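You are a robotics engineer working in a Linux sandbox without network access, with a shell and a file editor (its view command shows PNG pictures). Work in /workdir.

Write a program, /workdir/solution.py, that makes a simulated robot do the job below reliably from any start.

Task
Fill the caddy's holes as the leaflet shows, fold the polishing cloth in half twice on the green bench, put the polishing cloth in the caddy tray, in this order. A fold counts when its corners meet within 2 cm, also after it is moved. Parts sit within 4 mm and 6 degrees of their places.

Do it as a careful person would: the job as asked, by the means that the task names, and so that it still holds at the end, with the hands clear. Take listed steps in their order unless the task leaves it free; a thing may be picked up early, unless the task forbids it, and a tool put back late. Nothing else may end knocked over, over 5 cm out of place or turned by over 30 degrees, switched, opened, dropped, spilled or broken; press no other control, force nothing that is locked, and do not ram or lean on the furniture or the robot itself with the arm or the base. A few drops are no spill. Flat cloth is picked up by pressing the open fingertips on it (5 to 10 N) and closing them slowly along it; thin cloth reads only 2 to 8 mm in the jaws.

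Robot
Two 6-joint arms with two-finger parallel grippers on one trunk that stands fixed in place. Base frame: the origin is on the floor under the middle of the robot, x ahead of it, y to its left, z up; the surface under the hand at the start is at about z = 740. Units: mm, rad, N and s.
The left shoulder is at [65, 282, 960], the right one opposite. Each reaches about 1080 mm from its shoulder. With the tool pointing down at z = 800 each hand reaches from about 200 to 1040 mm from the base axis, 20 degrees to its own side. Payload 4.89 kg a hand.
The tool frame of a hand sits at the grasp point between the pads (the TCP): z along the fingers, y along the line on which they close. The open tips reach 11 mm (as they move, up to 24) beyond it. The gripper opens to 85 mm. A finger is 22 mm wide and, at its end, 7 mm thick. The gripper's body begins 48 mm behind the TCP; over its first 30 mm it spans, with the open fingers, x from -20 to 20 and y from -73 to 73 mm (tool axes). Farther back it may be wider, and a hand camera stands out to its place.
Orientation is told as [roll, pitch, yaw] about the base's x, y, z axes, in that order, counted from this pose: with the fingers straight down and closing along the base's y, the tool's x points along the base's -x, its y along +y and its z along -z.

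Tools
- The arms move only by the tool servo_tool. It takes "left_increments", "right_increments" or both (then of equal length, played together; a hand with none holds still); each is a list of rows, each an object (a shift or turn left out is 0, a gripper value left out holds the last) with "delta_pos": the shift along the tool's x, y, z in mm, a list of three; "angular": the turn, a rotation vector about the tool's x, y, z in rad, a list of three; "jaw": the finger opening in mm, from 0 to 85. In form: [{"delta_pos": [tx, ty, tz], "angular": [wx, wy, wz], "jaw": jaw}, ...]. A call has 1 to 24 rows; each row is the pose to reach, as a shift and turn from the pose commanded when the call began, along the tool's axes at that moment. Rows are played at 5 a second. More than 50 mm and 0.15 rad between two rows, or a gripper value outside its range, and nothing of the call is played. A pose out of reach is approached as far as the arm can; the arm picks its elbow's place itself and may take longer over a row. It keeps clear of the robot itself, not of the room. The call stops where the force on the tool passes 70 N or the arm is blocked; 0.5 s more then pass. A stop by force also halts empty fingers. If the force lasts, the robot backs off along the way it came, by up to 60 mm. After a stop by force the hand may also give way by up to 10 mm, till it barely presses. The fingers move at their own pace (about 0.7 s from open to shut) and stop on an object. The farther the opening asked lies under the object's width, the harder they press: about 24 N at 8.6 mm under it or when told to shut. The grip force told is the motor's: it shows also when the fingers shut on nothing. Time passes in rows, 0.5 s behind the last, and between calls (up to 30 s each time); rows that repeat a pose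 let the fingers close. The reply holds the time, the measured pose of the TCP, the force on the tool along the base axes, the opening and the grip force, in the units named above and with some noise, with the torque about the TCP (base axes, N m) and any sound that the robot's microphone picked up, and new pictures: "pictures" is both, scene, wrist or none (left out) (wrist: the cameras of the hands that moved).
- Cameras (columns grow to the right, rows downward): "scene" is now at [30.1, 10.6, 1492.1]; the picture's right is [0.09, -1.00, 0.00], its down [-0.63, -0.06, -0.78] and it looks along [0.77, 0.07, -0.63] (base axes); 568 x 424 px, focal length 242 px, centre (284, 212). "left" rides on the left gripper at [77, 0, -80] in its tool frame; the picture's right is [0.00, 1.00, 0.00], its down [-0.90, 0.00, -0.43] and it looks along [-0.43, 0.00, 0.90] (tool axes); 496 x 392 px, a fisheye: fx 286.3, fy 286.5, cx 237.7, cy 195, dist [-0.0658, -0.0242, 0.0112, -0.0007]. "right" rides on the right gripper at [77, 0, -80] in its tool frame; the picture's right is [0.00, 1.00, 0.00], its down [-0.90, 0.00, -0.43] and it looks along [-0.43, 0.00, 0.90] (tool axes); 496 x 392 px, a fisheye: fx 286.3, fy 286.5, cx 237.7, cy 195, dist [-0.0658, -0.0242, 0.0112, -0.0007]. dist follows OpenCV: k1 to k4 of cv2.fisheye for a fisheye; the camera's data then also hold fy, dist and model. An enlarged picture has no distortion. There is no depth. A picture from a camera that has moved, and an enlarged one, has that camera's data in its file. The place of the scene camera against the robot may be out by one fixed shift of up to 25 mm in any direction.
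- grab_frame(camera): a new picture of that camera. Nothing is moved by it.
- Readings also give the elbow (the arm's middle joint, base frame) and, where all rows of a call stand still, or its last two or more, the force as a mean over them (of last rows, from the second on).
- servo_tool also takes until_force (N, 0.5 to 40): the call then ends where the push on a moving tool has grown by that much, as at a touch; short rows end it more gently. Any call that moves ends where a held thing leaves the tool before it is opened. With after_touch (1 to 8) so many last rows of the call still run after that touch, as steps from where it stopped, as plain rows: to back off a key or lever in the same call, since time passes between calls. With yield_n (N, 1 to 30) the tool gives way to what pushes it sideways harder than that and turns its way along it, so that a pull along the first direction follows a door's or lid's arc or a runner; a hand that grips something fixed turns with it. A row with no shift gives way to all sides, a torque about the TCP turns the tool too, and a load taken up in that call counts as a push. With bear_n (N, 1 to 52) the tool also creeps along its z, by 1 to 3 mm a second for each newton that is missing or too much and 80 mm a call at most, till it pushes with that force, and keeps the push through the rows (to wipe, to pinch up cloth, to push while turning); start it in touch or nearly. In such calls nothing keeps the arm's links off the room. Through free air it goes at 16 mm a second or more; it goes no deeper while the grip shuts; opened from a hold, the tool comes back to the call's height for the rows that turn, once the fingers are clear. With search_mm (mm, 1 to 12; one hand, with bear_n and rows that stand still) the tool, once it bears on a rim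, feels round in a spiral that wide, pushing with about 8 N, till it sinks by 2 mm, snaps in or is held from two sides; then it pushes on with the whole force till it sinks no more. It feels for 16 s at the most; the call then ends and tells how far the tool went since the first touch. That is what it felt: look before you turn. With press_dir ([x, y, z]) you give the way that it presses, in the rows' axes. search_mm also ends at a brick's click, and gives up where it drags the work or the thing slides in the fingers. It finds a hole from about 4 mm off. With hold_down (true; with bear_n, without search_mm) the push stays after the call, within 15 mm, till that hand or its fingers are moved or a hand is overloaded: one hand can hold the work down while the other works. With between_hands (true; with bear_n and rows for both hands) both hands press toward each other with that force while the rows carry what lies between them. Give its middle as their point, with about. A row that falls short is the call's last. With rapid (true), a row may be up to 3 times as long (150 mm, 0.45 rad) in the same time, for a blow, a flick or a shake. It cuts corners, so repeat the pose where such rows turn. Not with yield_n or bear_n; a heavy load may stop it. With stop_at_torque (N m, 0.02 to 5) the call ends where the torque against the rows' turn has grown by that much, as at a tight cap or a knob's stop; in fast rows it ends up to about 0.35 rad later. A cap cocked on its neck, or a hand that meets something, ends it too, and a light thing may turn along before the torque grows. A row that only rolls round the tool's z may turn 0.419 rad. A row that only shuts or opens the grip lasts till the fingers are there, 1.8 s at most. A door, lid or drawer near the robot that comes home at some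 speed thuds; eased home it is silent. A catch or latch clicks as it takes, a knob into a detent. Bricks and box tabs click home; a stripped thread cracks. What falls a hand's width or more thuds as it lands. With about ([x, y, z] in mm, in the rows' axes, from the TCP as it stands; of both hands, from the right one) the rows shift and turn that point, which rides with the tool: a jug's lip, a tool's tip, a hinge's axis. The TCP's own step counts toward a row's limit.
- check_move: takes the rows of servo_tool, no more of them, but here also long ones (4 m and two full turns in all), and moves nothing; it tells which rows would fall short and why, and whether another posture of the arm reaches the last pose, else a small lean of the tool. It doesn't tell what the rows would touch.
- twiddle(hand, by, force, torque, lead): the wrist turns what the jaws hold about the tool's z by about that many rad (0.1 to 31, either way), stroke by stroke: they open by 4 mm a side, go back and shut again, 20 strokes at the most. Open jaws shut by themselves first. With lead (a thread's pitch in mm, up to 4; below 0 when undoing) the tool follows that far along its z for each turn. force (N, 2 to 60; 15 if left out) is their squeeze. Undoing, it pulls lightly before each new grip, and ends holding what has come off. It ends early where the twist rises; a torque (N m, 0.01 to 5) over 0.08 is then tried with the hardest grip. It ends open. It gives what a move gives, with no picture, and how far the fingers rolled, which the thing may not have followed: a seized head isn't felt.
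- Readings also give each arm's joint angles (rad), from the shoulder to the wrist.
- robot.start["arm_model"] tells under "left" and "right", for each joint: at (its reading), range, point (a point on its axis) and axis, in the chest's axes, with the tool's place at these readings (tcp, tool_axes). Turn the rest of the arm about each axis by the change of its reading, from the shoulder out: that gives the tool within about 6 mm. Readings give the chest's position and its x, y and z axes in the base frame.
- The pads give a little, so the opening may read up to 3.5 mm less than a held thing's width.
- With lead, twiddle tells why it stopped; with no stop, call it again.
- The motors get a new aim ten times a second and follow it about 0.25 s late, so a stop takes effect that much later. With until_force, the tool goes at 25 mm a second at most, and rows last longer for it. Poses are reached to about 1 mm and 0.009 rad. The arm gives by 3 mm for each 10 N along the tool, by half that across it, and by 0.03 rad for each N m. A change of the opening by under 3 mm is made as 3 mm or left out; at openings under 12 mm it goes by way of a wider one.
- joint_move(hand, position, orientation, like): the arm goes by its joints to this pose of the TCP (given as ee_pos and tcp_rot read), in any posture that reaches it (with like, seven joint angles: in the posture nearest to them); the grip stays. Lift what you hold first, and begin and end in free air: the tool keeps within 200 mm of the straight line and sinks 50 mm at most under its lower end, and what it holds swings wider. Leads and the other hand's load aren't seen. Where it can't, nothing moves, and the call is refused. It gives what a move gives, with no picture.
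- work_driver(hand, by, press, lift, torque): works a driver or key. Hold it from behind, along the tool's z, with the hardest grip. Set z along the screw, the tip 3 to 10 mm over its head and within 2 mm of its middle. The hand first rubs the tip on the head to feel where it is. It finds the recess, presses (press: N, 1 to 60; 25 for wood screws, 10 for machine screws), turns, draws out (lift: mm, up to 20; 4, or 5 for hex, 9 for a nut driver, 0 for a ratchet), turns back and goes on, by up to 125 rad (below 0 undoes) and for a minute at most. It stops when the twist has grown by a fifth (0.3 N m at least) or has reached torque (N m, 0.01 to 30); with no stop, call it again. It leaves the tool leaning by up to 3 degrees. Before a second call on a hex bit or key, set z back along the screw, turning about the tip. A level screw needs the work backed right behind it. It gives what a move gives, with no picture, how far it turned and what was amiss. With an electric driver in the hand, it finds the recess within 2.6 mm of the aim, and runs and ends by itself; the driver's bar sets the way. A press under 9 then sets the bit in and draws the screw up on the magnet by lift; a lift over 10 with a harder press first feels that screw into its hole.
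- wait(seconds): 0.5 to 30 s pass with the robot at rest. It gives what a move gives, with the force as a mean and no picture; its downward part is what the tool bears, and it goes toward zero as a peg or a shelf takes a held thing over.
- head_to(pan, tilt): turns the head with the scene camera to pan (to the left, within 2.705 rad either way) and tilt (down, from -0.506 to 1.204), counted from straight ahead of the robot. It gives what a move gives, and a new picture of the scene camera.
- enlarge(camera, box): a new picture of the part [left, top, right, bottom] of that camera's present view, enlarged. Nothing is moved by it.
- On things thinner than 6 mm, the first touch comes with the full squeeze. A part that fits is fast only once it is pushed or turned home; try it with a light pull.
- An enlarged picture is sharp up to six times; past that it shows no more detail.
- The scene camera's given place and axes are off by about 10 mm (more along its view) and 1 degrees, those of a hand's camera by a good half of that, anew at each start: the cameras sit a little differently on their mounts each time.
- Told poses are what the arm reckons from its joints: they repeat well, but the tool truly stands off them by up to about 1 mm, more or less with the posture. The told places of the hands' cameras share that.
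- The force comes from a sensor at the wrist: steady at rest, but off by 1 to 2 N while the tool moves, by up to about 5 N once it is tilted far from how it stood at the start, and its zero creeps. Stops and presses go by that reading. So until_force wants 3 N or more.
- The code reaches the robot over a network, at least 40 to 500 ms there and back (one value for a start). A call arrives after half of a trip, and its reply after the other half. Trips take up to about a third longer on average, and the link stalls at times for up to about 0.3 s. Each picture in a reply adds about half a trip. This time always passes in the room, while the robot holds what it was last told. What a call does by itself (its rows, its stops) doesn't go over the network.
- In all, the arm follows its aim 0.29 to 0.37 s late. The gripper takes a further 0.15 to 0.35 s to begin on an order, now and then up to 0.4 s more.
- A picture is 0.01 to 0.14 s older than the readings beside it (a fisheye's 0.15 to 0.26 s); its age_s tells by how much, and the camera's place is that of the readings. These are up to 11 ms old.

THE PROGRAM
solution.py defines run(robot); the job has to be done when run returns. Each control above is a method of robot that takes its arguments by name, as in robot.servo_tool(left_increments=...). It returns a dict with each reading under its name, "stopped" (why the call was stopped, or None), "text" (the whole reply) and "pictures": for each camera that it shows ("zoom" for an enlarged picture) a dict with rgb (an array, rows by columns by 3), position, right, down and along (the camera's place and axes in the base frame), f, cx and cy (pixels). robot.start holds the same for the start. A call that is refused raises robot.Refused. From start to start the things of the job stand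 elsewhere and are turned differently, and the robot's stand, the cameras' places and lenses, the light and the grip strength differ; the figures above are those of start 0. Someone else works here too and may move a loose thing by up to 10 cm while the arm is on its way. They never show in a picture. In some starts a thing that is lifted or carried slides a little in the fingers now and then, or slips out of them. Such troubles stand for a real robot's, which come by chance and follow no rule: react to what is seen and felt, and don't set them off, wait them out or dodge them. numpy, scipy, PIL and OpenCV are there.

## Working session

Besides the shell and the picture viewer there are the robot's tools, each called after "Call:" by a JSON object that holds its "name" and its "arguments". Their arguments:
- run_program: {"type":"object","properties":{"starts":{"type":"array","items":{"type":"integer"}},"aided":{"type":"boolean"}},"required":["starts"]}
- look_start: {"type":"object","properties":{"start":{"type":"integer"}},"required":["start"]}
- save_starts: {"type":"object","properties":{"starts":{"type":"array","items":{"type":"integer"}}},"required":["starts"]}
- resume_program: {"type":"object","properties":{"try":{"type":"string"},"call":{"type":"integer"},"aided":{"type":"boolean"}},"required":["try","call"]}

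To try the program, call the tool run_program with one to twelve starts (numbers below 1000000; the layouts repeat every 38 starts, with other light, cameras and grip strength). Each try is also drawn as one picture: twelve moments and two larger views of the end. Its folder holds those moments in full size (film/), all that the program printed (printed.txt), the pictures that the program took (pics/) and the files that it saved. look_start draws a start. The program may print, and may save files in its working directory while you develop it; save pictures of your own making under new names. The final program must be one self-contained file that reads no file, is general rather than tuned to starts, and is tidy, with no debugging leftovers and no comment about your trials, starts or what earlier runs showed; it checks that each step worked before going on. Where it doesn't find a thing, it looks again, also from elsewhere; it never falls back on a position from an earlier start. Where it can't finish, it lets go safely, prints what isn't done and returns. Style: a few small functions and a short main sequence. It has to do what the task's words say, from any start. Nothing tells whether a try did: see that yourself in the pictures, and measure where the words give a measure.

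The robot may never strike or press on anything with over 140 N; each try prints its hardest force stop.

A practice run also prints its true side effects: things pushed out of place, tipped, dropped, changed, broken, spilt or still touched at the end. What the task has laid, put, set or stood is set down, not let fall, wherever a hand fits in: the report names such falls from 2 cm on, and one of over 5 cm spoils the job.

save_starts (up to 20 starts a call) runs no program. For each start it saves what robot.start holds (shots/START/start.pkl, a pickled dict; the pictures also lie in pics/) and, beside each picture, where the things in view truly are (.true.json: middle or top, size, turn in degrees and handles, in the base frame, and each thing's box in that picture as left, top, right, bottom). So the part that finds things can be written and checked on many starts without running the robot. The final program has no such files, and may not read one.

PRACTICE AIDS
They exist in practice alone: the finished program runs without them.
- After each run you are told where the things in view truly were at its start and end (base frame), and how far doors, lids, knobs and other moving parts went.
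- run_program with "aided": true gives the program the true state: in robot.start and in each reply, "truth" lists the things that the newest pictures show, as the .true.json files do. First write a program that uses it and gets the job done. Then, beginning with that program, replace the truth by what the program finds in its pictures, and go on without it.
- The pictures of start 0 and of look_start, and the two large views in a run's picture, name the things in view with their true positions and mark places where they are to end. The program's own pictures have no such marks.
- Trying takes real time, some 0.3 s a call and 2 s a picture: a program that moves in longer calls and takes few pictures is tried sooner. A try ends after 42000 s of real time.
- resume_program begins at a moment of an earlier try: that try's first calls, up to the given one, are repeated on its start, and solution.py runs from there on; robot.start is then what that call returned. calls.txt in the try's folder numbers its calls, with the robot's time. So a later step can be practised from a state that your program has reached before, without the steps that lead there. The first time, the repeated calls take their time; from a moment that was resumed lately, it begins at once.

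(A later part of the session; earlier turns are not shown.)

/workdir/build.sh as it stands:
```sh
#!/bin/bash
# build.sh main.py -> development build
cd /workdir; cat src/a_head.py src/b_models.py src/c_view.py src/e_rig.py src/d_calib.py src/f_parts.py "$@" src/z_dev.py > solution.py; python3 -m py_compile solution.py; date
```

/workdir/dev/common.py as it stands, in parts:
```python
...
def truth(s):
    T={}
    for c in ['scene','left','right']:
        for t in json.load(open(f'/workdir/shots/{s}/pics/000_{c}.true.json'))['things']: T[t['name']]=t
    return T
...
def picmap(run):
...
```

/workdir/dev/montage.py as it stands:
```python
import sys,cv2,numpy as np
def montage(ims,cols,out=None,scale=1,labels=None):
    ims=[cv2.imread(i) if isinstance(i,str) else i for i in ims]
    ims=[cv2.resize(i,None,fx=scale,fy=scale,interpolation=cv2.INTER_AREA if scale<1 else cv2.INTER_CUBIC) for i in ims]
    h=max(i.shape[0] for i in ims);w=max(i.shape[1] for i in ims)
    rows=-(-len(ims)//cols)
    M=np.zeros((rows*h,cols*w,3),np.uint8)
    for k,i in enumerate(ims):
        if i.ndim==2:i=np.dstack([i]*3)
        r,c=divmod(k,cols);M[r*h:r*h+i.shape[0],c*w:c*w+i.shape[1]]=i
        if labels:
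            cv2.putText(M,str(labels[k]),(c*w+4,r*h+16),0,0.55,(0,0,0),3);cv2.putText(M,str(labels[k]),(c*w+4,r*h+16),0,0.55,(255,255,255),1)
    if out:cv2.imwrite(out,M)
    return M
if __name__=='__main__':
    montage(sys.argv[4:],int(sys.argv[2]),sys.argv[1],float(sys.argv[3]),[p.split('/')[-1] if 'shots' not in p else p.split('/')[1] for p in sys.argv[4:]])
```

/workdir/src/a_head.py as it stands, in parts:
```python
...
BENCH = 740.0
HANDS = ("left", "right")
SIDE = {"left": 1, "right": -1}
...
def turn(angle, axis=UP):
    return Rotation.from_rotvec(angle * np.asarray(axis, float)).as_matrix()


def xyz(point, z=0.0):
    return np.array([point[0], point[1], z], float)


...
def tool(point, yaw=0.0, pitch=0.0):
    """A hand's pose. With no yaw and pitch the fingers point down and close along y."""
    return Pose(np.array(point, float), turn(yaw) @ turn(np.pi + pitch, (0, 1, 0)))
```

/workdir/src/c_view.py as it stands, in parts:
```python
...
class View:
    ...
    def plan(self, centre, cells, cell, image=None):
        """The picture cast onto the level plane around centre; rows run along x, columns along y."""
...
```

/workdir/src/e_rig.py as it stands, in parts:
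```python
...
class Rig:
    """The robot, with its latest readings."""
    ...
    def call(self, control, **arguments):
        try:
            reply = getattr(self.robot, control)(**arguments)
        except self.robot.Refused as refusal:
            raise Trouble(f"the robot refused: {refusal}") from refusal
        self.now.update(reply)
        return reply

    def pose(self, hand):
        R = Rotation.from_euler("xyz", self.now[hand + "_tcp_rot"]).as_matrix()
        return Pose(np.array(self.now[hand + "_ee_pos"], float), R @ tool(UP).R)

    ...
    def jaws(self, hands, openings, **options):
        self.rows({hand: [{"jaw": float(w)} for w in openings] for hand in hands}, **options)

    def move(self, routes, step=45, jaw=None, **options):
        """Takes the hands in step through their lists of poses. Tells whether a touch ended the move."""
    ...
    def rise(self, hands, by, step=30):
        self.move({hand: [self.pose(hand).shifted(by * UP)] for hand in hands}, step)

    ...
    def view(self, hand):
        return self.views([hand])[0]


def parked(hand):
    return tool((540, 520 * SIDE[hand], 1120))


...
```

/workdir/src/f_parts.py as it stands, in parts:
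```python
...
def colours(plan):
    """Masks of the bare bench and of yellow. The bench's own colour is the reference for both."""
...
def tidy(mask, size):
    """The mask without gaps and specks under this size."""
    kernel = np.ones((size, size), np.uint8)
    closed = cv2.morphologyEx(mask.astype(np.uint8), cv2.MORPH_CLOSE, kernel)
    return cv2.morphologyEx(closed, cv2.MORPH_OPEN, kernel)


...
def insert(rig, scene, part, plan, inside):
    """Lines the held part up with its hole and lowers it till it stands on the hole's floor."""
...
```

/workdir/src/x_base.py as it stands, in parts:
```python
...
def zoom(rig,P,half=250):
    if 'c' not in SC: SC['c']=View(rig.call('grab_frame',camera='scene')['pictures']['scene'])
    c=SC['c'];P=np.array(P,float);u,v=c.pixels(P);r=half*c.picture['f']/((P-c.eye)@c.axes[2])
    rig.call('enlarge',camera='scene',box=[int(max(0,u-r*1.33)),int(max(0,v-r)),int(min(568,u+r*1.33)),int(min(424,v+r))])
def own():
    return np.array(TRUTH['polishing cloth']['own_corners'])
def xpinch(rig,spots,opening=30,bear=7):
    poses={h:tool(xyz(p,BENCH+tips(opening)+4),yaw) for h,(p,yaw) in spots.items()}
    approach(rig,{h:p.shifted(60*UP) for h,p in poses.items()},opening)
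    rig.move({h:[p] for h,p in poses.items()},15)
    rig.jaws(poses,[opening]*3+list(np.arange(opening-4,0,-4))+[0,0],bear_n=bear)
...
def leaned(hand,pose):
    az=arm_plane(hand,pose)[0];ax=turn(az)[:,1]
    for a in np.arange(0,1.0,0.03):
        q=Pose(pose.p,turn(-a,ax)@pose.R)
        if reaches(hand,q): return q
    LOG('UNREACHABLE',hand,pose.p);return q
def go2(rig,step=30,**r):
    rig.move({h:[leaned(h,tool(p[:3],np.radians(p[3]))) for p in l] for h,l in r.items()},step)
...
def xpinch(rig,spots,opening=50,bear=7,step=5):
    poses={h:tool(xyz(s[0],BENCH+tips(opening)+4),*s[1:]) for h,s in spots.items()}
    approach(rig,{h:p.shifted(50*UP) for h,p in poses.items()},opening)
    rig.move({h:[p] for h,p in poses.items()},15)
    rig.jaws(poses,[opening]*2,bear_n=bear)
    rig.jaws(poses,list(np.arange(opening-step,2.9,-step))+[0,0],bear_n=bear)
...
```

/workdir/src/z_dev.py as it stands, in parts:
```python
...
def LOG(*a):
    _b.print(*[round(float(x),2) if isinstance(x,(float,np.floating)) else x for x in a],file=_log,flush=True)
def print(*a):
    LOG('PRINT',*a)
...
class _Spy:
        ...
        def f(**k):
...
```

```bash
cd /workdir && cat > zl.sh <<'E'
#!/bin/bash
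# latest run: log and zoom pictures only.  zl.sh cols scale width
cd /workdir; R=$(ls runs | sort -n | tail -1); echo $R; grep -v -e 'TRUE [^p]' -e 'TRUE polishing caddy' -e enlar -e grab_ runs/$R/log.txt | sed 's/      TRUE polishing cloth/   T/' | cut -c1-${3:-170} | uniq
python3 - <<F
import sys;sys.path.insert(0,'/workdir/dev')
from common import *
m=picmap('$R');f=[(n,v['zoom']) for n,v in m.items() if 'zoom' in v]
montage([p for n,p in f],${1:-3},'/workdir/view/a.png',${2:-0.8},[str(n) for n,p in f])
F
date
E
chmod +x zl.sh; ./zl.sh 4 0.8
```

```text
020_start1
   T [[666, 342, 741], [858, 336, 762], [865, 60, 770], [652, 72, 745]] 0.74 770.0
  #1 wait t=457.7/1 {'seconds': 0.5}
  #2 servo t=462.9/6 L17 [800.1 314.9 769.0] [  0   0 -90] F[-0.4 -0.1 0.3] w0.0 g24 R17 [702.1 128.8 766.9] [ 0  0 90] F[0.1 0.2 0.1] w0.0 g26 
  #3 servo t=464.6/11 R4 [702.6 129.5 765.2] [ 0  0 90] F[-0.1 0.3 12.5] w0.0 g26 {'bear_n': 12, 'hold_down': True}
  #4 servo t=469.6/30 L21 [943.8 333.0 763.8] [  0   0 -90] F[-1.1 -0.6 0.6] w0.0 g24 {'bear_n': 2}
   T [[720, 336, 741], [907, 281, 761], [873, 31, 753], [651, 81, 741]] 0.65 763.0
  #7 servo t=471.6/36 L3 [943.8 332.8 824.1] [  0   0 -90] F[-0.5 -0.2 -0.7] w0.0 g24 
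  #8 servo t=474.1/43 L8 [710.1 310.1 767.9] [  0   0 -90] F[0.0 -0.6 1.2] w0.0 g24 
   T [[706, 340, 741], [907, 281, 761], [873, 31, 753], [651, 81, 741]] 0.66 763.0
  #9 servo t=478.1/55 L16 [605.7 335.2 765.7] [  0   0 -90] F[-0.2 -0.3 0.4] w0.0 g24 {'bear_n': 2}
   T [[592, 325, 740], [821, 362, 760], [890, 103, 756], [658, 78, 742]] 0.71 763.0
  #10 servo t=479.6/59 L3 [606.2 334.8 844.9] [  0   0 -90] F[-0.1 -0.2 -0.3] w0.0 g24 R3 [702.5 129.3 837.8] [ 0  0 90] F[0.1 0.6 -0.6] w0.0 g26 
   T [[595, 326, 741], [822, 362, 760], [890, 103, 756], [659, 75, 742]] 0.71 763.0
  #12 servo t=484.3/62 L17 [595.5 326.5 824.9] [  0 -17 -69] F[0.2 -0.3 -0.1] w85.1 g0 R17 [539.6 -520.5 1120.2] [0 0 0] F[0.2 0.4 -0.2] w85.1 g0 
  #13 servo t=485.3/64 L1 [595.4 326.5 825.1] [  0 -17 -69] F[0.3 -0.6 0.1] w85.1 g0 {'pictures': 'wrist'}
  #15 servo t=487.8/66 L6 [821.6 362.6 824.6] [  0 -17 -69] F[-0.1 -0.7 -0.8] w85.1 g0 R6 [540.3 -520.1 1119.8] [0 0 0] F[0.4 0.3 -0.6] w85.1 g0 
  #16 servo t=488.8/67 L1 [821.5 362.7 824.6] [  0 -17 -69] F[-0.2 -0.5 -0.7] w85.1 g0 {'pictures': 'wrist'}
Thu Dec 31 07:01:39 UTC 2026
```

View /workdir/view/a.png

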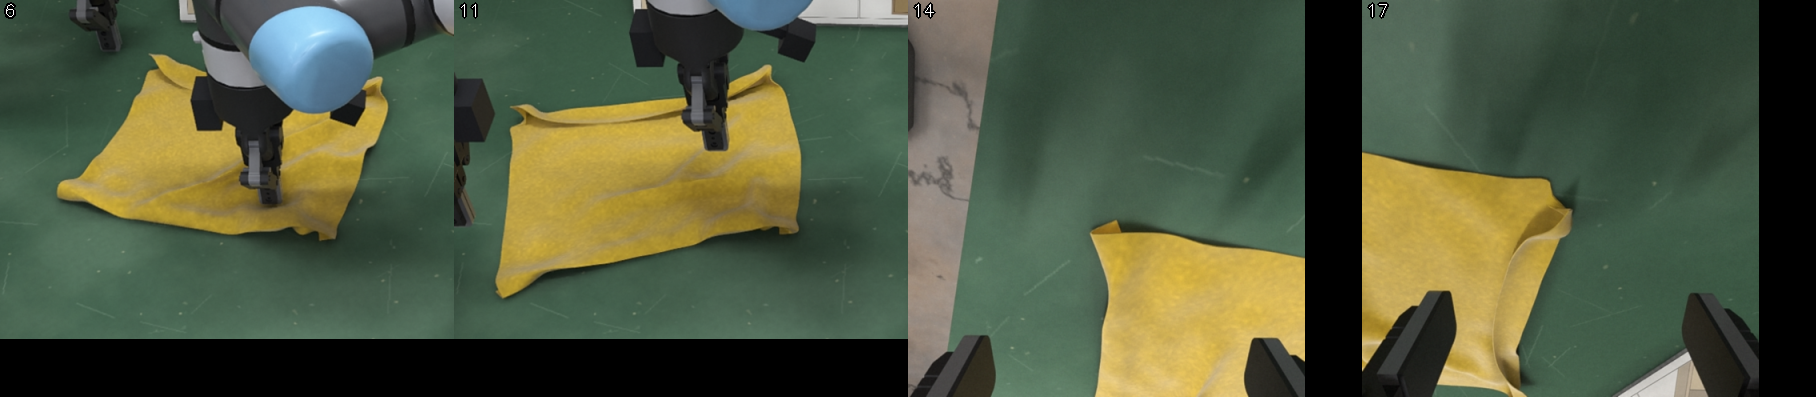

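```bash
cd /workdir && cat >> src/x_base.py <<'E'
def top(rig,c=(760,200),h='left',park=True):
    o='right' if h=='left' else 'left'
    rig.move({h:[leaned(h,tool((c[0],c[1],1130),0,0.1))]},jaw=85) if not park else rig.move({h:[leaned(h,tool((c[0],c[1],1130),0,0.1))],o:[parked(o)]},jaw=85)
    v=rig.view(h);cen=xyz(c,BENCH+2)
    m=tidy(colours(v.plan(cen,350,1.0))[1],3)
    cs=max(cv2.findContours(m,cv2.RETR_EXTERNAL,cv2.CHAIN_APPROX_NONE)[0],key=cv2.contourArea)
    LOG('area',cv2.contourArea(cs)/90000)
    return cs[:,0,::-1]-350+cen[:2]
E
cat > src/x1.py <<'E'
def run(robot):
    rig=Rig(robot);rig.call('wait',seconds=0.5)
    go2(rig,left=[(650,150,1230,0),(650,50,1160,-90),(660,100,1120,-90),(760,380,800,-100),(770,410,770,-100)],step=35)
    zoom(rig,[720,250,750],200)
    zoom(rig,own()[0],70)
    zoom(rig,own()[2],70)
E
./build.sh src/x_base.py src/x1.py; tail -1 runs/016_start1/calls.txt
```

```text
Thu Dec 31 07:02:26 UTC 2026
160 384.9 s enlarge
```

Call:
{"name": "resume_program", "arguments": {"try": "016_start1", "call": 157, "aided": true}}

```text
start 1: the program ran to its end; ended at 397 s after 7 calls; force stops 0; side effects: pk cloth is still touched; picture: runs/021_start1/film.png
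truly, at the start (base frame, mm): polishing caddy middle [732.0, -385.0, 754.0], turned -54.0 degrees; shellac bottle middle [827.0, -121.0, 798.0], turned 151.0 degrees; oil dropper middle [768.0, 4.0, 791.0], turned 133.0 degrees; beeswax jar middle [903.0, 161.0, 767.0], turned -93.0 degrees; cork block middle [791.0, 176.0, 762.0], turned 156.0 degrees; polishing cloth middle [660.0, 210.0, 758.0], its own corners [[662.0, 303.0, 741.0], [723.0, 209.0, 743.0], [606.0, 122.0, 741.0], [660.0, 145.0, 785.0]], 19% lying open; green bench top [878.0, -20.0, 740.0], turned -90.0 degrees; caddy tray top [700.0, -408.0, 746.0], turned -54.0 degrees
truly, at the end (base frame, mm): polishing caddy middle [733.0, -385.0, 754.0], turned -54.0 degrees; shellac bottle middle [775.0, -258.0, 804.0], turned 142.0 degrees; oil dropper middle [803.0, -296.0, 797.0], turned 78.0 degrees; beeswax jar middle [834.0, -341.0, 773.0], turned -133.0 degrees; cork block middle [869.0, -389.0, 768.0], turned 125.0 degrees; polishing cloth middle [703.0, 241.0, 749.0], its own corners [[715.0, 146.0, 749.0], [769.0, 398.0, 765.0], [738.0, 207.0, 741.0], [596.0, 84.0, 741.0]], 51% lying open; green bench top [878.0, -20.0, 740.0], turned -90.0 degrees; caddy tray top [701.0, -408.0, 746.0], turned -54.0 degrees
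real 66
```

```bash
cd /workdir && ./zl.sh 3 0.8; python3 - <<'E'
import sys;sys.path.insert(0,'/workdir/dev')
from common import *
for s in range(38):
    T=truth(s);c=T['polishing caddy'];b=T['green bench'];a=np.radians(c['yaw'])
    R=np.array([[np.cos(a),-np.sin(a)],[np.sin(a),np.cos(a)]]);P=np.array([[i*110,j*151.5] for i in(-1,1) for j in (-1,1)])@R.T+c['centre'][:2]
    bt=b.get('top') or b.get('centre');fr=bt[0]-341;k=P[:,1].argmax()
    L=T['leaflet']['centre'] if 'leaflet' in T else None
    print(s,'front',int(fr),'left',int(bt[1]+590),'caddy leftmost',P[k].astype(int),'cloth',np.array(T['polishing cloth']['centre'][:2],int),'leaflet',L and np.array(L[:2],int),'tray',np.array((T['caddy tray'].get('top'))[:2],int))
E
```

```text
021_start1
   T [[678, 158, 955], [643, 157, 1225], [643, 106, 943], [617, 204, 830]] 0.16 1225.0
  #1 wait t=385.4/5 {'seconds': 0.5}
   T [[676, 156, 954], [643, 157, 1225], [641, 105, 943], [616, 204, 830]] 0.16 1225.0
  #2 servo t=391.0/29 L24 [649.8 90.7 1189.0] [  0   0 -52] F[-0.1 0.0 0.1] w1.6 g9 
   T [[627, 90, 915], [657, 82, 1184], [670, 130, 901], [667, 20, 792]] 0.17 1184.0
  #3 servo t=396.3/57 L22 [770.7 409.3 769.8] [   0    0 -100] F[-0.5 -0.4 -0.1] w1.6 g9 
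   T [[715, 146, 750], [769, 399, 765], [738, 207, 741], [596, 84, 741]] 0.51 772.0
   T [[715, 146, 750], [769, 398, 765], [738, 207, 741], [596, 84, 741]] 0.51 772.0
   T [[715, 146, 749], [769, 398, 765], [738, 207, 741], [596, 84, 741]] 0.51 772.0
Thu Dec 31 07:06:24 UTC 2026
0 front 537 left 670 caddy leftmost [ 854 -110] cloth [637 325] leaflet None tray [ 761 -238]
1 front 537 left 570 caddy leftmost [ 789 -206] cloth [660 210] leaflet None tray [ 700 -408]
2 front 537 left 670 caddy leftmost [792  20] cloth [640 328] leaflet None tray [ 732 -191]
3 front 537 left 570 caddy leftmost [ 744 -141] cloth [646 165] leaflet None tray [ 709 -294]
4 front 537 left 570 caddy leftmost [ 763 -227] cloth [634 184] leaflet None tray [ 779 -448]
5 front 537 left 470 caddy leftmost [ 861 -313] cloth [664  19] leaflet None tray [ 748 -502]
6 front 537 left 470 caddy leftmost [ 835 -145] cloth [615 138] leaflet None tray [ 699 -318]
7 front 537 left 620 caddy leftmost [ 906 -128] cloth [643 232] leaflet None tray [ 720 -246]
8 front 537 left 570 caddy leftmost [ 802 -164] cloth [636 135] leaflet None tray [ 730 -372]Traceback (most recent call last):
  File "<stdin>", line 4, in <module>
KeyError: 'green bench'
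```

View /workdir/view/a.png

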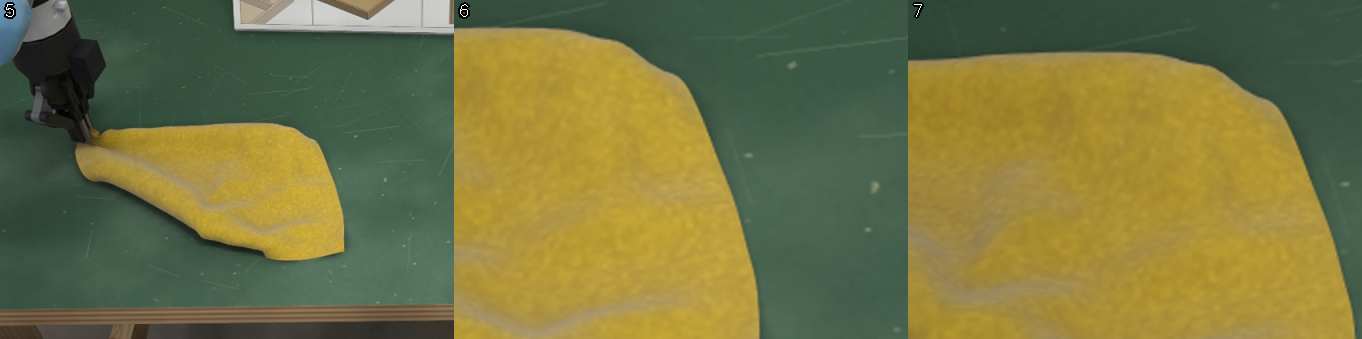

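```bash
cd /workdir && cat > src/x1.py <<'E'
def run(robot):
    rig=Rig(robot);rig.call('wait',seconds=0.5)
    xpinch(rig,{'left':((750,345),0),'right':((750,78),0)},46)
    zoom(rig,[750,200,745],170)
    go2(rig,left=[(750,330,850,0)],right=[(750,85,850,0)])
    zoom(rig,[750,200,795],170)
    rig.call('wait',seconds=3)
    go2(rig,left=[(750,335,775,0)],right=[(750,80,775,0)])
    rig.jaws(HANDS,[30,60,60]);rig.rise(HANDS,120)
    zoom(rig,[750,200,745],170)
    xpinch(rig,{'left':((750,200),0)},80)
    zoom(rig,[750,200,745],170)
    rig.rise(['left'],12)
    rig.jaws(['left'],[30,60,85,85]);rig.rise(['left'],120)
    zoom(rig,[750,200,745],170)
E
./build.sh src/x_base.py src/x1.py
```

```text
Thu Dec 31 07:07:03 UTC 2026
```

Call:
{"name": "resume_program", "arguments": {"try": "017_start1", "call": 184, "aided": true}}

```text
start 1: the program ran to its end; ended at 476 s after 7 calls; force stops 0; side effects: none; picture: runs/022_start1/film.png
truly, at the start (base frame, mm): polishing caddy middle [732.0, -385.0, 754.0], turned -54.0 degrees; shellac bottle middle [827.0, -121.0, 798.0], turned 151.0 degrees; oil dropper middle [768.0, 4.0, 791.0], turned 133.0 degrees; beeswax jar middle [903.0, 161.0, 767.0], turned -93.0 degrees; cork block middle [791.0, 176.0, 762.0], turned 156.0 degrees; polishing cloth middle [660.0, 210.0, 758.0], its own corners [[662.0, 303.0, 741.0], [723.0, 209.0, 743.0], [606.0, 122.0, 741.0], [660.0, 145.0, 785.0]], 19% lying open; green bench top [878.0, -20.0, 740.0], turned -90.0 degrees; caddy tray top [700.0, -408.0, 746.0], turned -54.0 degrees
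truly, at the end (base frame, mm): polishing caddy middle [733.0, -385.0, 754.0], turned -54.0 degrees; shellac bottle middle [775.0, -258.0, 804.0], turned 142.0 degrees; oil dropper middle [803.0, -296.0, 797.0], turned 78.0 degrees; beeswax jar middle [834.0, -341.0, 773.0], turned -133.0 degrees; cork block middle [869.0, -389.0, 768.0], turned 125.0 degrees; polishing cloth middle [762.0, 198.0, 744.0], its own corners [[674.0, 344.0, 742.0], [858.0, 337.0, 762.0], [859.0, 63.0, 770.0], [659.0, 79.0, 746.0]], 70% lying open; green bench top [878.0, -20.0, 740.0], turned -90.0 degrees; leaflet middle [1075.0, 47.0, 873.0], turned -93.0 degrees
CRASH tems()},step)
    ~~~~~~~~^^^^^^^^^^^^^^^^^^^^^^^^^^^^^^^^^^^^^^^^^^^^^^^^^^^^^^^^^^^^^^^^^^^^^^^^^^^^^^^^^^^
  File "solution.py", line 322, in move
    raise Trouble(stopped)
<run_path>.Trouble: stopped in row 3 (left hand): the held thing left the tool; the commanded pose is now the measured one

real 52
```

```bash
cd /workdir && ./zl.sh 3 0.8; python3 - <<'E'
import sys;sys.path.insert(0,'/workdir/dev')
from common import *
for s in range(38):
    T=truth(s);c=T['polishing caddy'];a=np.radians(c['yaw'])
    R=np.array([[np.cos(a),-np.sin(a)],[np.sin(a),np.cos(a)]]);P=np.array([[i*110,j*151.5] for i in(-1,1) for j in (-1,1)])@R.T+c['centre'][:2]
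    bt=T['green bench']['top'] if 'green bench' in T else [341,-590];fr=bt[0]-341;k=P[:,1].argmax()
    print(s,'f',int(fr),'l',int(bt[1]+590),'cad',P[k].astype(int),'cl',np.array(T['polishing cloth']['centre'][:2],int),end=' | ' if s%2==0 else '\n')
E
```

```text
022_start1
   T [[666, 342, 741], [858, 336, 762], [865, 60, 770], [652, 72, 745]] 0.74 770.0
  #1 wait t=457.7/1 {'seconds': 0.5}
  #2 servo t=462.5/4 L15 [749.8 344.0 815.1] [0 0 0] F[-0.3 -0.2 -0.2] w46.1 g0 R15 [752.0 76.8 813.6] [0 0 0] F[0.1 0.2 -0.5] w46.1 g0 
  #3 servo t=464.2/5 L4 [750.5 345.1 763.8] [0 0 0] F[-0.3 -0.8 0.7] w46.1 g0 R4 [749.9 77.7 763.8] [0 0 0] F[0.3 -0.2 0.0] w46.1 g0 
  #4 servo t=473.6/43 L15 [750.8 344.9 764.9] [0 0 0] F[-1.7 -3.1 8.1] w0.0 g26 R15 [750.6 78.8 766.1] [0 0 0] F[0.9 3.1 6.1] w4.8 g3 {'bear_n': 7}
   T [[673, 346, 741], [858, 339, 762], [856, 63, 770], [662, 78, 748]] 0.69 770.0
   T [[673, 346, 741], [858, 339, 762], [856, 63, 770], [661, 78, 748]] 0.69 770.0
  #7 servo t=475.4/52 L3 [750.3 332.6 832.2] [0 0 0] F[-0.2 -0.1 -0.5] w0.0 g26 R3 [750.3 83.2 831.6] [-1  0  0] F[-0.5 0.2 -0.8] w0.0 g26  stopped in row 3 (left hand): 
   T [[674, 344, 742], [858, 337, 762], [859, 63, 770], [659, 79, 746]] 0.7 770.0
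CRASH Traceback (most recent call last):
  File "solution.py", line 857, in run
    try: _run(spy)
         ~~~~^^^^^
  File "solution.py", line 809, in run
    go2(rig,left=[(750,330,850,0)],right=[(750,85,850,0)])
    ~~~^^^^^^^^^^^^^^^^^^^^^^^^^^^^^^^^^^^^^^^^^^^^^^^^^^^
  File "solution.py", line 745, in go2
    rig.move({h:[leaned(h,tool(p[:3],np.radians(p[3]))) for p in l] for h,l in r.items()},step)
    ~~~~~~~~^^^^^^^^^^^^^^^^^^^^^^^^^^^^^^^^^^^^^^^^^^^^^^^^^^^^^^^^^^^^^^^^^^^^^^^^^^^^^^^^^^^
  File "solution.py", line 322, in move
    raise Trouble(stopped)
<run_path>.Trouble: stopped in row 3 (left hand): the held thing left the tool; the commanded pose is now the measured one

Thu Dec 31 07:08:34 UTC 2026
0 f 537 l 670 cad [ 854 -110] cl [637 325] | 1 f 537 l 570 cad [ 789 -206] cl [660 210]
2 f 537 l 670 cad [792  20] cl [640 328] | 3 f 537 l 570 cad [ 744 -141] cl [646 165]
4 f 537 l 570 cad [ 763 -227] cl [634 184] | 5 f 537 l 470 cad [ 861 -313] cl [664  19]
6 f 537 l 470 cad [ 835 -145] cl [615 138] | 7 f 537 l 620 cad [ 906 -128] cl [643 232]
8 f 537 l 570 cad [ 802 -164] cl [636 135] | 9 f 0 l 0 cad [ 719 -345] cl [662  30]
10 f 537 l 620 cad [769  87] cl [639 262] | 11 f 537 l 570 cad [ 661 -132] cl [653 227]
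12 f 587 l 670 cad [926  54] cl [726 307] | 13 f 537 l 570 cad [786  -5] cl [619 186]
14 f 587 l 670 cad [ 765 -109] cl [717 276] | 15 f 587 l 520 cad [ 702 -196] cl [645 188]
16 f 587 l 520 cad [ 684 -230] cl [741 147] | 17 f 587 l 670 cad [ 634 -142] cl [689 327]
18 f 537 l 620 cad [745 -59] cl [649 223] | 19 f 587 l 470 cad [ 798 -289] cl [678  43]
20 f 587 l 570 cad [747 -26] cl [670 174] | 21 f 587 l 520 cad [ 627 -185] cl [681 205]
22 f 537 l 570 cad [ 808 -171] cl [617 166] | 23 f 537 l 470 cad [ 688 -225] cl [680 138]
24 f 537 l 570 cad [ 869 -157] cl [679 256] | 25 f 587 l 520 cad [ 947 -104] cl [674 175]
26 f 537 l 520 cad [ 958 -233] cl [654 203] | 27 f 537 l 570 cad [ 867 -158] cl [639 134]
28 f 537 l 620 cad [697 -70] cl [627 310] | 29 f 537 l 570 cad [ 734 -177] cl [602 160]
30 f 587 l 620 cad [ 712 -128] cl [720 165] | 31 f 637 l 570 cad [ 946 -113] cl [731 244]
32 f 537 l 570 cad [ 911 -260] cl [617 187] | 33 f 587 l 570 cad [842 -93] cl [721 162]
34 f 0 l 0 cad [ 873 -237] cl [615 179] | 35 f 537 l 570 cad [ 562 -164] cl [650 171]
36 f 537 l 570 cad [ 642 -170] cl [623 217] | 37 f 537 l 520 cad [ 694 -280] cl [685 182]
```

View /workdir/view/a.png

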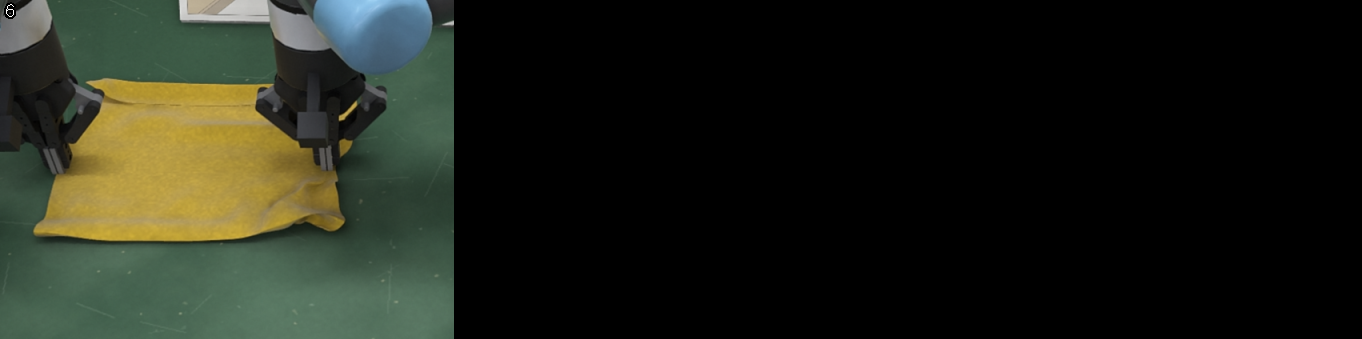

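```bash
cd /workdir && cat >> src/x_base.py <<'E'
def tr(f,*a,**k):
    try: return f(*a,**k)
    except Trouble as t: LOG('TROUBLE',t)
E
cat > src/x1.py <<'E'
def run(robot):
    rig=Rig(robot);rig.call('wait',seconds=0.5)
    for p,yaw,op in (((750,290),-90,45),((740,140),-45,60),((750,230),-90,80)):
        LOG('==',yaw,op)
        xpinch(rig,{'left':(p,np.radians(yaw))},op)
        tr(rig.rise,['left'],40)
        zoom(rig,[750,200,745],150)
        tr(rig.rise,['left'],-32)
        rig.jaws(['left'],[30,60,85,85]);rig.rise(['left'],120)
        zoom(rig,[750,200,745],150)
E
./build.sh src/x_base.py src/x1.py
```

```text
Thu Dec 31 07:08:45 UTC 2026
```

Call:
{"name": "resume_program", "arguments": {"try": "017_start1", "call": 184, "aided": true}}

```text
start 1: the program ran to its end; ended at 521 s after 29 calls; force stops 0; side effects: none; picture: runs/023_start1/film.png
truly, at the start (base frame, mm): polishing caddy middle [732.0, -385.0, 754.0], turned -54.0 degrees; shellac bottle middle [827.0, -121.0, 798.0], turned 151.0 degrees; oil dropper middle [768.0, 4.0, 791.0], turned 133.0 degrees; beeswax jar middle [903.0, 161.0, 767.0], turned -93.0 degrees; cork block middle [791.0, 176.0, 762.0], turned 156.0 degrees; polishing cloth middle [660.0, 210.0, 758.0], its own corners [[662.0, 303.0, 741.0], [723.0, 209.0, 743.0], [606.0, 122.0, 741.0], [660.0, 145.0, 785.0]], 19% lying open; green bench top [878.0, -20.0, 740.0], turned -90.0 degrees; caddy tray top [700.0, -408.0, 746.0], turned -54.0 degrees
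truly, at the end (base frame, mm): polishing caddy middle [733.0, -385.0, 754.0], turned -54.0 degrees; shellac bottle middle [775.0, -258.0, 804.0], turned 142.0 degrees; oil dropper middle [803.0, -296.0, 797.0], turned 78.0 degrees; beeswax jar middle [834.0, -341.0, 773.0], turned -133.0 degrees; cork block middle [869.0, -389.0, 768.0], turned 125.0 degrees; polishing cloth middle [757.0, 191.0, 748.0], its own corners [[740.0, 343.0, 741.0], [812.0, 315.0, 761.0], [823.0, 47.0, 770.0], [665.0, 88.0, 748.0]], 48% lying open; green bench top [878.0, -20.0, 740.0], turned -90.0 degrees; caddy tray top [701.0, -408.0, 746.0], turned -54.0 degrees; leaflet middle [1075.0, 47.0, 873.0], turned -93.0 degrees
real 150
```

```bash
cd /workdir && ./zl.sh 3 0.8 | grep -e == -e bear -e ' T ' -e TROU -e UTC
```

```text
   T [[666, 342, 741], [858, 336, 762], [865, 60, 770], [652, 72, 745]] 0.74 770.0
== -90 45
  #4 servo t=474.6/42 L15 [751.1 290.0 765.1] [  0   0 -90] F[0.1 0.2 5.6] w1.6 g32 {'bear_n': 7}
   T [[692, 348, 741], [843, 339, 762], [862, 64, 771], [653, 77, 743]] 0.68 771.0
   T [[697, 351, 741], [832, 342, 762], [861, 70, 771], [655, 82, 742]] 0.65 792.0
   T [[697, 350, 742], [841, 340, 763], [862, 69, 771], [655, 82, 742]] 0.67 771.0
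   T [[698, 350, 742], [841, 340, 763], [862, 69, 771], [655, 82, 742]] 0.67 771.0
== -45 60
   T [[698, 350, 743], [841, 341, 763], [862, 69, 771], [654, 82, 742]] 0.67 771.0
  #14 servo t=491.4/83 L18 [740.8 140.3 765.3] [  0   0 -45] F[0.7 0.0 6.4] w1.9 g32 {'bear_n': 7}
   T [[695, 346, 741], [836, 317, 763], [835, 49, 772], [672, 94, 753]] 0.54 772.0
   T [[694, 344, 742], [834, 308, 763], [816, 37, 770], [681, 84, 749]] 0.51 796.0
   T [[694, 344, 742], [834, 308, 763], [816, 37, 770], [682, 84, 749]] 0.51 797.0
   T [[694, 344, 741], [836, 309, 763], [817, 36, 770], [677, 81, 749]] 0.53 770.0
   T [[694, 344, 741], [836, 309, 763], [817, 36, 769], [674, 81, 748]] 0.54 770.0
== -90 80
  #23 servo t=512.3/129 L22 [750.1 229.5 765.1] [  0   0 -90] F[-1.6 -0.4 7.0] w1.9 g32 {'bear_n': 7}
   T [[726, 345, 741], [804, 309, 762], [828, 50, 769], [666, 86, 748]] 0.43 771.0
   T [[738, 343, 741], [810, 302, 757], [828, 63, 769], [666, 87, 748]] 0.42 807.0
   T [[738, 343, 741], [810, 302, 757], [828, 64, 769], [666, 87, 748]] 0.42 807.0
   T [[740, 343, 741], [811, 305, 758], [827, 57, 770], [665, 88, 748]] 0.44 775.0
   T [[740, 343, 741], [812, 315, 761], [823, 47, 770], [665, 88, 748]] 0.48 777.0
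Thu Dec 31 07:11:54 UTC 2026
```

View /workdir/view/a.png

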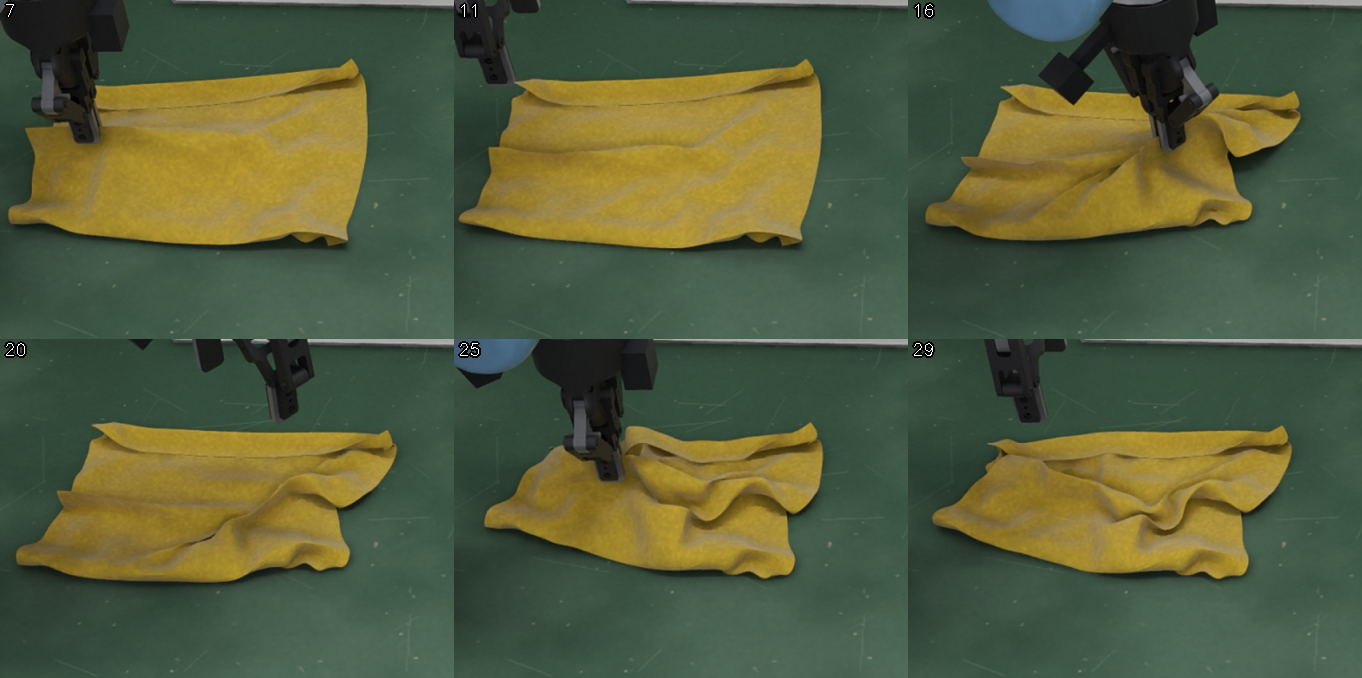

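```bash
cd /workdir && cat > src/x1.py <<'E'
def both(rig,pts,d,y=200,step=25,yaw=90):
    go2(rig,**{h:[(x,y+s*d/2,z,-yaw*s) for x,z in pts] for h,s in SIDE.items()},step=step)
def run(robot):
    rig=Rig(robot);rig.call('wait',seconds=0.5)
    L=246;z0=764;d=254
    both(rig,[(570,z0+L+20),(600,z0+L-10),(640,z0+L-25),(620+L/2,z0+L/2)],d)
    zoom(rig,[700,200,795],170)
    C=own();x0=(C[1][0]+C[2][0])/2
    both(rig,[(x0+L/4+10,z0+L/4+15),(x0,z0+8)],d,step=15)
    zoom(rig,[700,200,745],170)
    rig.jaws(HANDS,[15,30,30]);rig.rise(HANDS,120)
    zoom(rig,[700,200,745],170)
    O=top(rig,(700,200))
    lo,hi=O.min(0),O.max(0);LOG(lo,hi)
    xm=(lo[0]+hi[0])/2
    xpinch(rig,{'left':((xm,hi[1]-28),0)},50)
    zoom(rig,[700,200,745],170)
    ym=(lo[1]+hi[1])/2;r=hi[1]-ym-40
    tr(go2,rig,left=[(xm,ym+r*np.cos(a),z0+5+0.8*r*np.sin(a),0) for a in np.linspace(0,np.pi/2,5)[1:]],step=15)
    zoom(rig,[700,200,745],170)
    tr(go2,rig,left=[(xm,ym+r*np.cos(a),z0+8+0.8*r*np.sin(a),0) for a in np.linspace(np.pi/2,np.pi,5)[1:]],step=15)
    zoom(rig,[700,200,745],170)
    rig.jaws(['left'],[15,30,50]);rig.rise(['left'],120)
    zoom(rig,[700,200,745],170)
E
./build.sh src/x_base.py src/x1.py
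```

```text
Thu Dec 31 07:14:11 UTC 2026
```

Call:
{"name": "resume_program", "arguments": {"try": "019_start1", "call": 189, "aided": true}}

```text
start 1: the program ran to its end; ended at 525 s after 22 calls; force stops 0; side effects: none; picture: runs/024_start1/film.png
truly, at the start (base frame, mm): polishing caddy middle [732.0, -385.0, 754.0], turned -54.0 degrees; shellac bottle middle [827.0, -121.0, 798.0], turned 151.0 degrees; oil dropper middle [768.0, 4.0, 791.0], turned 133.0 degrees; beeswax jar middle [903.0, 161.0, 767.0], turned -93.0 degrees; cork block middle [791.0, 176.0, 762.0], turned 156.0 degrees; polishing cloth middle [660.0, 210.0, 758.0], its own corners [[662.0, 303.0, 741.0], [723.0, 209.0, 743.0], [606.0, 122.0, 741.0], [660.0, 145.0, 785.0]], 19% lying open; green bench top [878.0, -20.0, 740.0], turned -90.0 degrees; caddy tray top [700.0, -408.0, 746.0], turned -54.0 degrees
truly, at the end (base frame, mm): polishing caddy middle [733.0, -385.0, 754.0], turned -54.0 degrees; shellac bottle middle [775.0, -258.0, 804.0], turned 142.0 degrees; oil dropper middle [803.0, -296.0, 797.0], turned 78.0 degrees; beeswax jar middle [834.0, -341.0, 773.0], turned -133.0 degrees; cork block middle [869.0, -389.0, 768.0], turned 125.0 degrees; polishing cloth middle [629.0, 133.0, 747.0], its own corners [[606.0, 127.0, 759.0], [613.0, 125.0, 772.0], [570.0, 76.0, 741.0], [573.0, 90.0, 751.0]], 22% lying open; green bench top [878.0, -20.0, 740.0], turned -90.0 degrees; caddy tray top [701.0, -408.0, 746.0], turned -54.0 degrees; leaflet middle [1075.0, 47.0, 873.0], turned -93.0 degrees
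real 213
```

```bash
cd /workdir && ./zl.sh 4 0.8
```

```text
024_start1
   T [[623, 340, 1158], [625, 339, 930], [604, 53, 927], [621, 71, 1182]] 0.09 1187.0
  #1 wait t=478.4/6 {'seconds': 0.5}
   T [[623, 340, 1159], [630, 340, 930], [622, 53, 926], [621, 71, 1182]] 0.08 1187.0
  #2 servo t=483.8/32 L18 [742.5 328.7 886.6] [  0   0 -90] F[-0.7 -0.3 0.3] w1.9 g32 R18 [743.1 73.4 887.0] [ 0  0 90] F[-0.3 -0.2 -0.1] w2.6 g32 
   T [[743, 341, 849], [583, 338, 745], [580, 58, 756], [742, 72, 872]] 0.59 878.0
  #5 servo t=488.0/58 L14 [582.0 327.8 772.6] [  0   0 -90] F[0.0 -0.8 0.5] w1.9 g32 R14 [581.7 72.4 772.2] [ 0  0 90] F[-0.1 0.2 0.3] w2.6 g32 
   T [[594, 340, 744], [573, 340, 741], [568, 58, 754], [581, 71, 758]] 0.44 765.0
  #7 servo t=490.3/70 L3 [582.0 327.8 772.6] [  0   0 -90] F[0.1 -0.4 0.2] w30.1 g0 R3 [581.8 72.3 772.2] [ 0  0 90] F[0.2 0.3 0.3] w30.4 g0 
   T [[596, 340, 746], [571, 339, 743], [565, 56, 747], [568, 71, 754]] 0.45 765.0
  #8 servo t=492.2/75 L5 [581.6 327.6 892.6] [  0   0 -90] F[0.0 -0.3 -0.6] w30.1 g0 R5 [581.4 72.0 892.3] [ 0  0 90] F[0.3 -0.5 -0.3] w30.4 g0 
   T [[596, 340, 746], [571, 339, 742], [565, 56, 747], [567, 70, 753]] 0.45 765.0
  #10 servo t=496.5/79 L15 [700.4 201.1 1129.8] [0 6 0] F[-0.8 -0.1 -0.4] w85.1 g0 R15 [537.5 -520.6 1118.3] [0 0 0] F[0.3 0.8 0.0] w85.1 g0 
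  #11 servo t=497.6/80 L1 [700.4 201.1 1129.8] [0 6 0] F[-0.6 0.0 -0.6] w85.1 g0 {'pictures': 'wrist'}
area 0.42
[567.  48.] [701. 351.]
  #12 servo t=500.4/82 L9 [632.6 323.0 813.9] [0 0 0] F[-0.4 0.0 -0.3] w49.9 g0 R9 [540.0 -520.6 1119.9] [0 0 0] F[-0.5 -0.5 -0.3] w50.6 g0 
  #13 servo t=502.1/85 L4 [633.8 323.2 763.1] [0 0 0] F[-0.5 -0.7 0.1] w49.9 g0 
  #14 servo t=512.9/154 L16 [634.7 323.4 765.7] [0 0 0] F[0.1 -0.4 6.6] w3.8 g4 {'bear_n': 7}
   T [[602, 353, 760], [581, 357, 741], [571, 76, 746], [571, 90, 752]] 0.42 767.0
  #16 servo t=516.4/173 L12 [633.6 199.5 854.2] [0 0 0] F[-0.2 -0.1 -0.5] w2.6 g32 
   T [[574, 239, 821], [597, 239, 837], [571, 76, 745], [571, 90, 751]] 0.27 853.0
   T [[574, 239, 821], [598, 239, 837], [571, 76, 745], [571, 90, 751]] 0.27 853.0
  #18 servo t=519.9/194 L12 [634.2 87.6 772.7] [0 0 0] F[-0.1 -0.4 1.3] w2.6 g32 
   T [[597, 129, 762], [618, 115, 767], [570, 76, 741], [575, 90, 751]] 0.22 776.0
  #20 servo t=522.4/207 L3 [634.1 87.7 772.7] [0 0 0] F[0.0 0.2 0.5] w50.6 g0 
   T [[605, 128, 757], [611, 126, 772], [570, 76, 741], [573, 90, 751]] 0.22 772.0
  #21 servo t=524.3/212 L5 [633.9 87.5 892.6] [0 0 0] F[-0.4 -0.2 -0.7] w50.6 g0 
   T [[606, 127, 759], [613, 125, 772], [570, 76, 741], [573, 90, 751]] 0.22 775.0
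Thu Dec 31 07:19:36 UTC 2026
```

View /workdir/view/a.png

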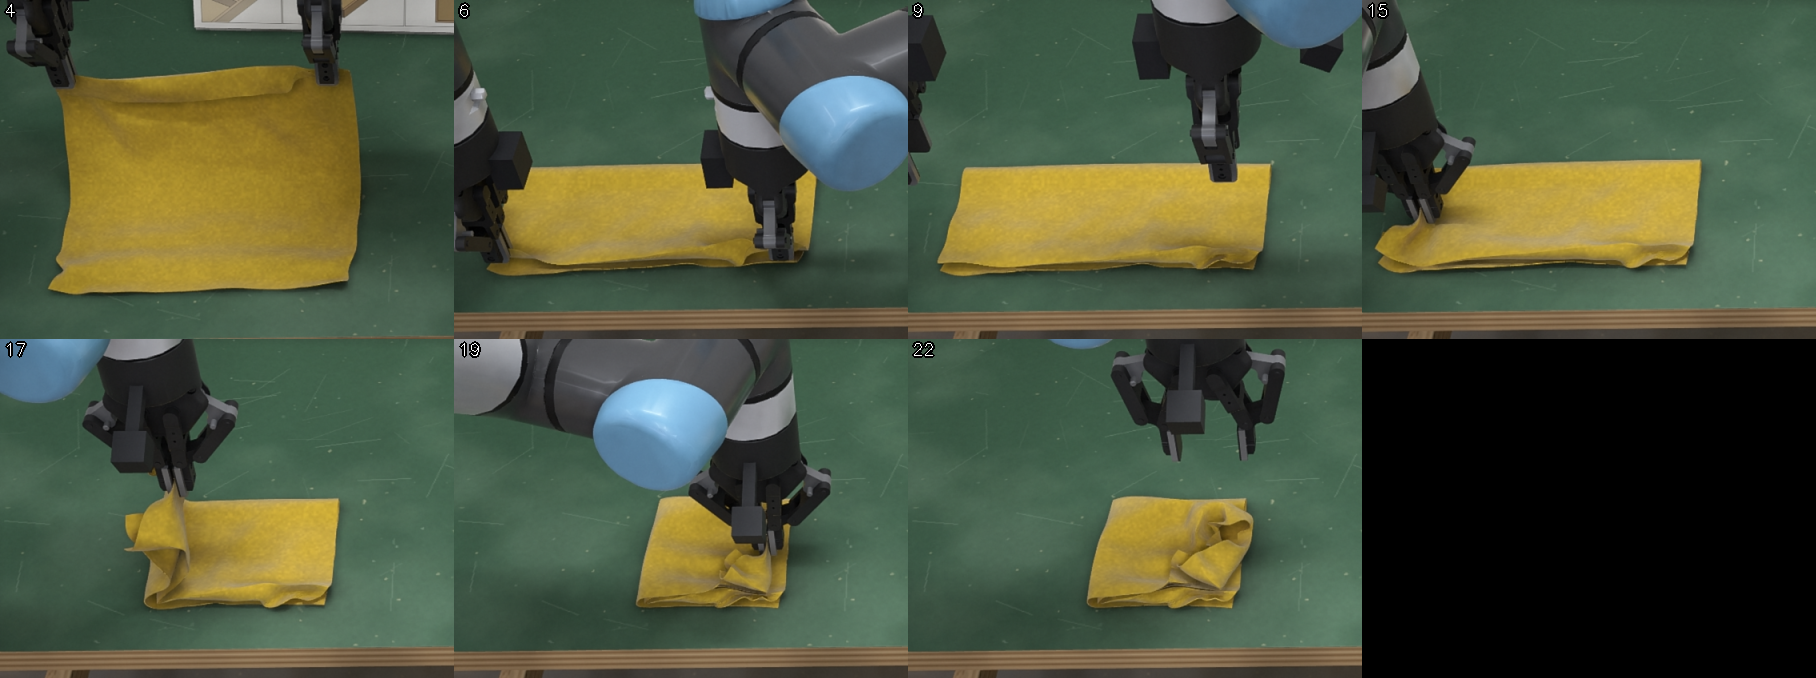

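```bash
cd /workdir && cat > src/x1.py <<'E'
def run(robot):
    rig=Rig(robot)
    for sp in (45,65):
      for lean in (0,12):
        out=[]
        for ang in (-90,-60,-45,-30,0,30,45,60,90):
            a=np.radians(ang);u=turn(a)[:,1];c=np.array([680,100,950.])
            def P(d): return {h:[tool(c+s*u*d/2,a-s*np.radians(sp),-np.radians(lean))] for h,s in SIDE.items()}
            tr(rig.move,P(330),jaw=55)
            tr(rig.move,P(90),step=10)
            d=(rig.pose('left').p-rig.pose('right').p)@u
            out.append((ang,int(d)))
            tr(rig.move,P(330),jaw=55)
        LOG('RES',sp,lean,out)
        for ang in (45,0,-45):
            a=np.radians(ang);u=turn(a)[:,1];tr(rig.move,P(330))
E
./build.sh src/x_base.py src/x1.py
```

```text
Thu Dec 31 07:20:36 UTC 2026
```

Call:
{"name": "run_program", "arguments": {"starts": [1], "aided": true}}

```text
start 1: the program ran to its end; ended at 254 s after 120 calls; force stops 0; side effects: none; picture: runs/025_start1/film.png
truly, at the start (base frame, mm): polishing caddy middle [732.0, -385.0, 754.0], turned -54.0 degrees; shellac bottle middle [827.0, -121.0, 798.0], turned 151.0 degrees; oil dropper middle [768.0, 4.0, 791.0], turned 133.0 degrees; beeswax jar middle [903.0, 161.0, 767.0], turned -93.0 degrees; cork block middle [791.0, 176.0, 762.0], turned 156.0 degrees; polishing cloth middle [660.0, 210.0, 758.0], its own corners [[662.0, 303.0, 741.0], [723.0, 209.0, 743.0], [606.0, 122.0, 741.0], [660.0, 145.0, 785.0]], 19% lying open; green bench top [878.0, -20.0, 740.0], turned -90.0 degrees; caddy tray top [700.0, -408.0, 746.0], turned -54.0 degrees
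truly, at the end (base frame, mm): polishing caddy middle [732.0, -385.0, 754.0], turned -54.0 degrees; shellac bottle middle [827.0, -121.0, 798.0], turned 151.0 degrees; oil dropper middle [768.0, 4.0, 791.0], turned 133.0 degrees; beeswax jar middle [903.0, 161.0, 767.0], turned -93.0 degrees; cork block middle [791.0, 176.0, 762.0], turned 156.0 degrees; polishing cloth middle [660.0, 210.0, 758.0], its own corners [[662.0, 303.0, 741.0], [723.0, 209.0, 743.0], [606.0, 122.0, 741.0], [660.0, 145.0, 785.0]], 19% lying open; green bench top [878.0, -20.0, 740.0], turned -90.0 degrees; caddy tray top [700.0, -408.0, 746.0], turned -54.0 degrees; leaflet middle [1075.0, 47.0, 873.0], turned -93.0 degrees
real 187
```

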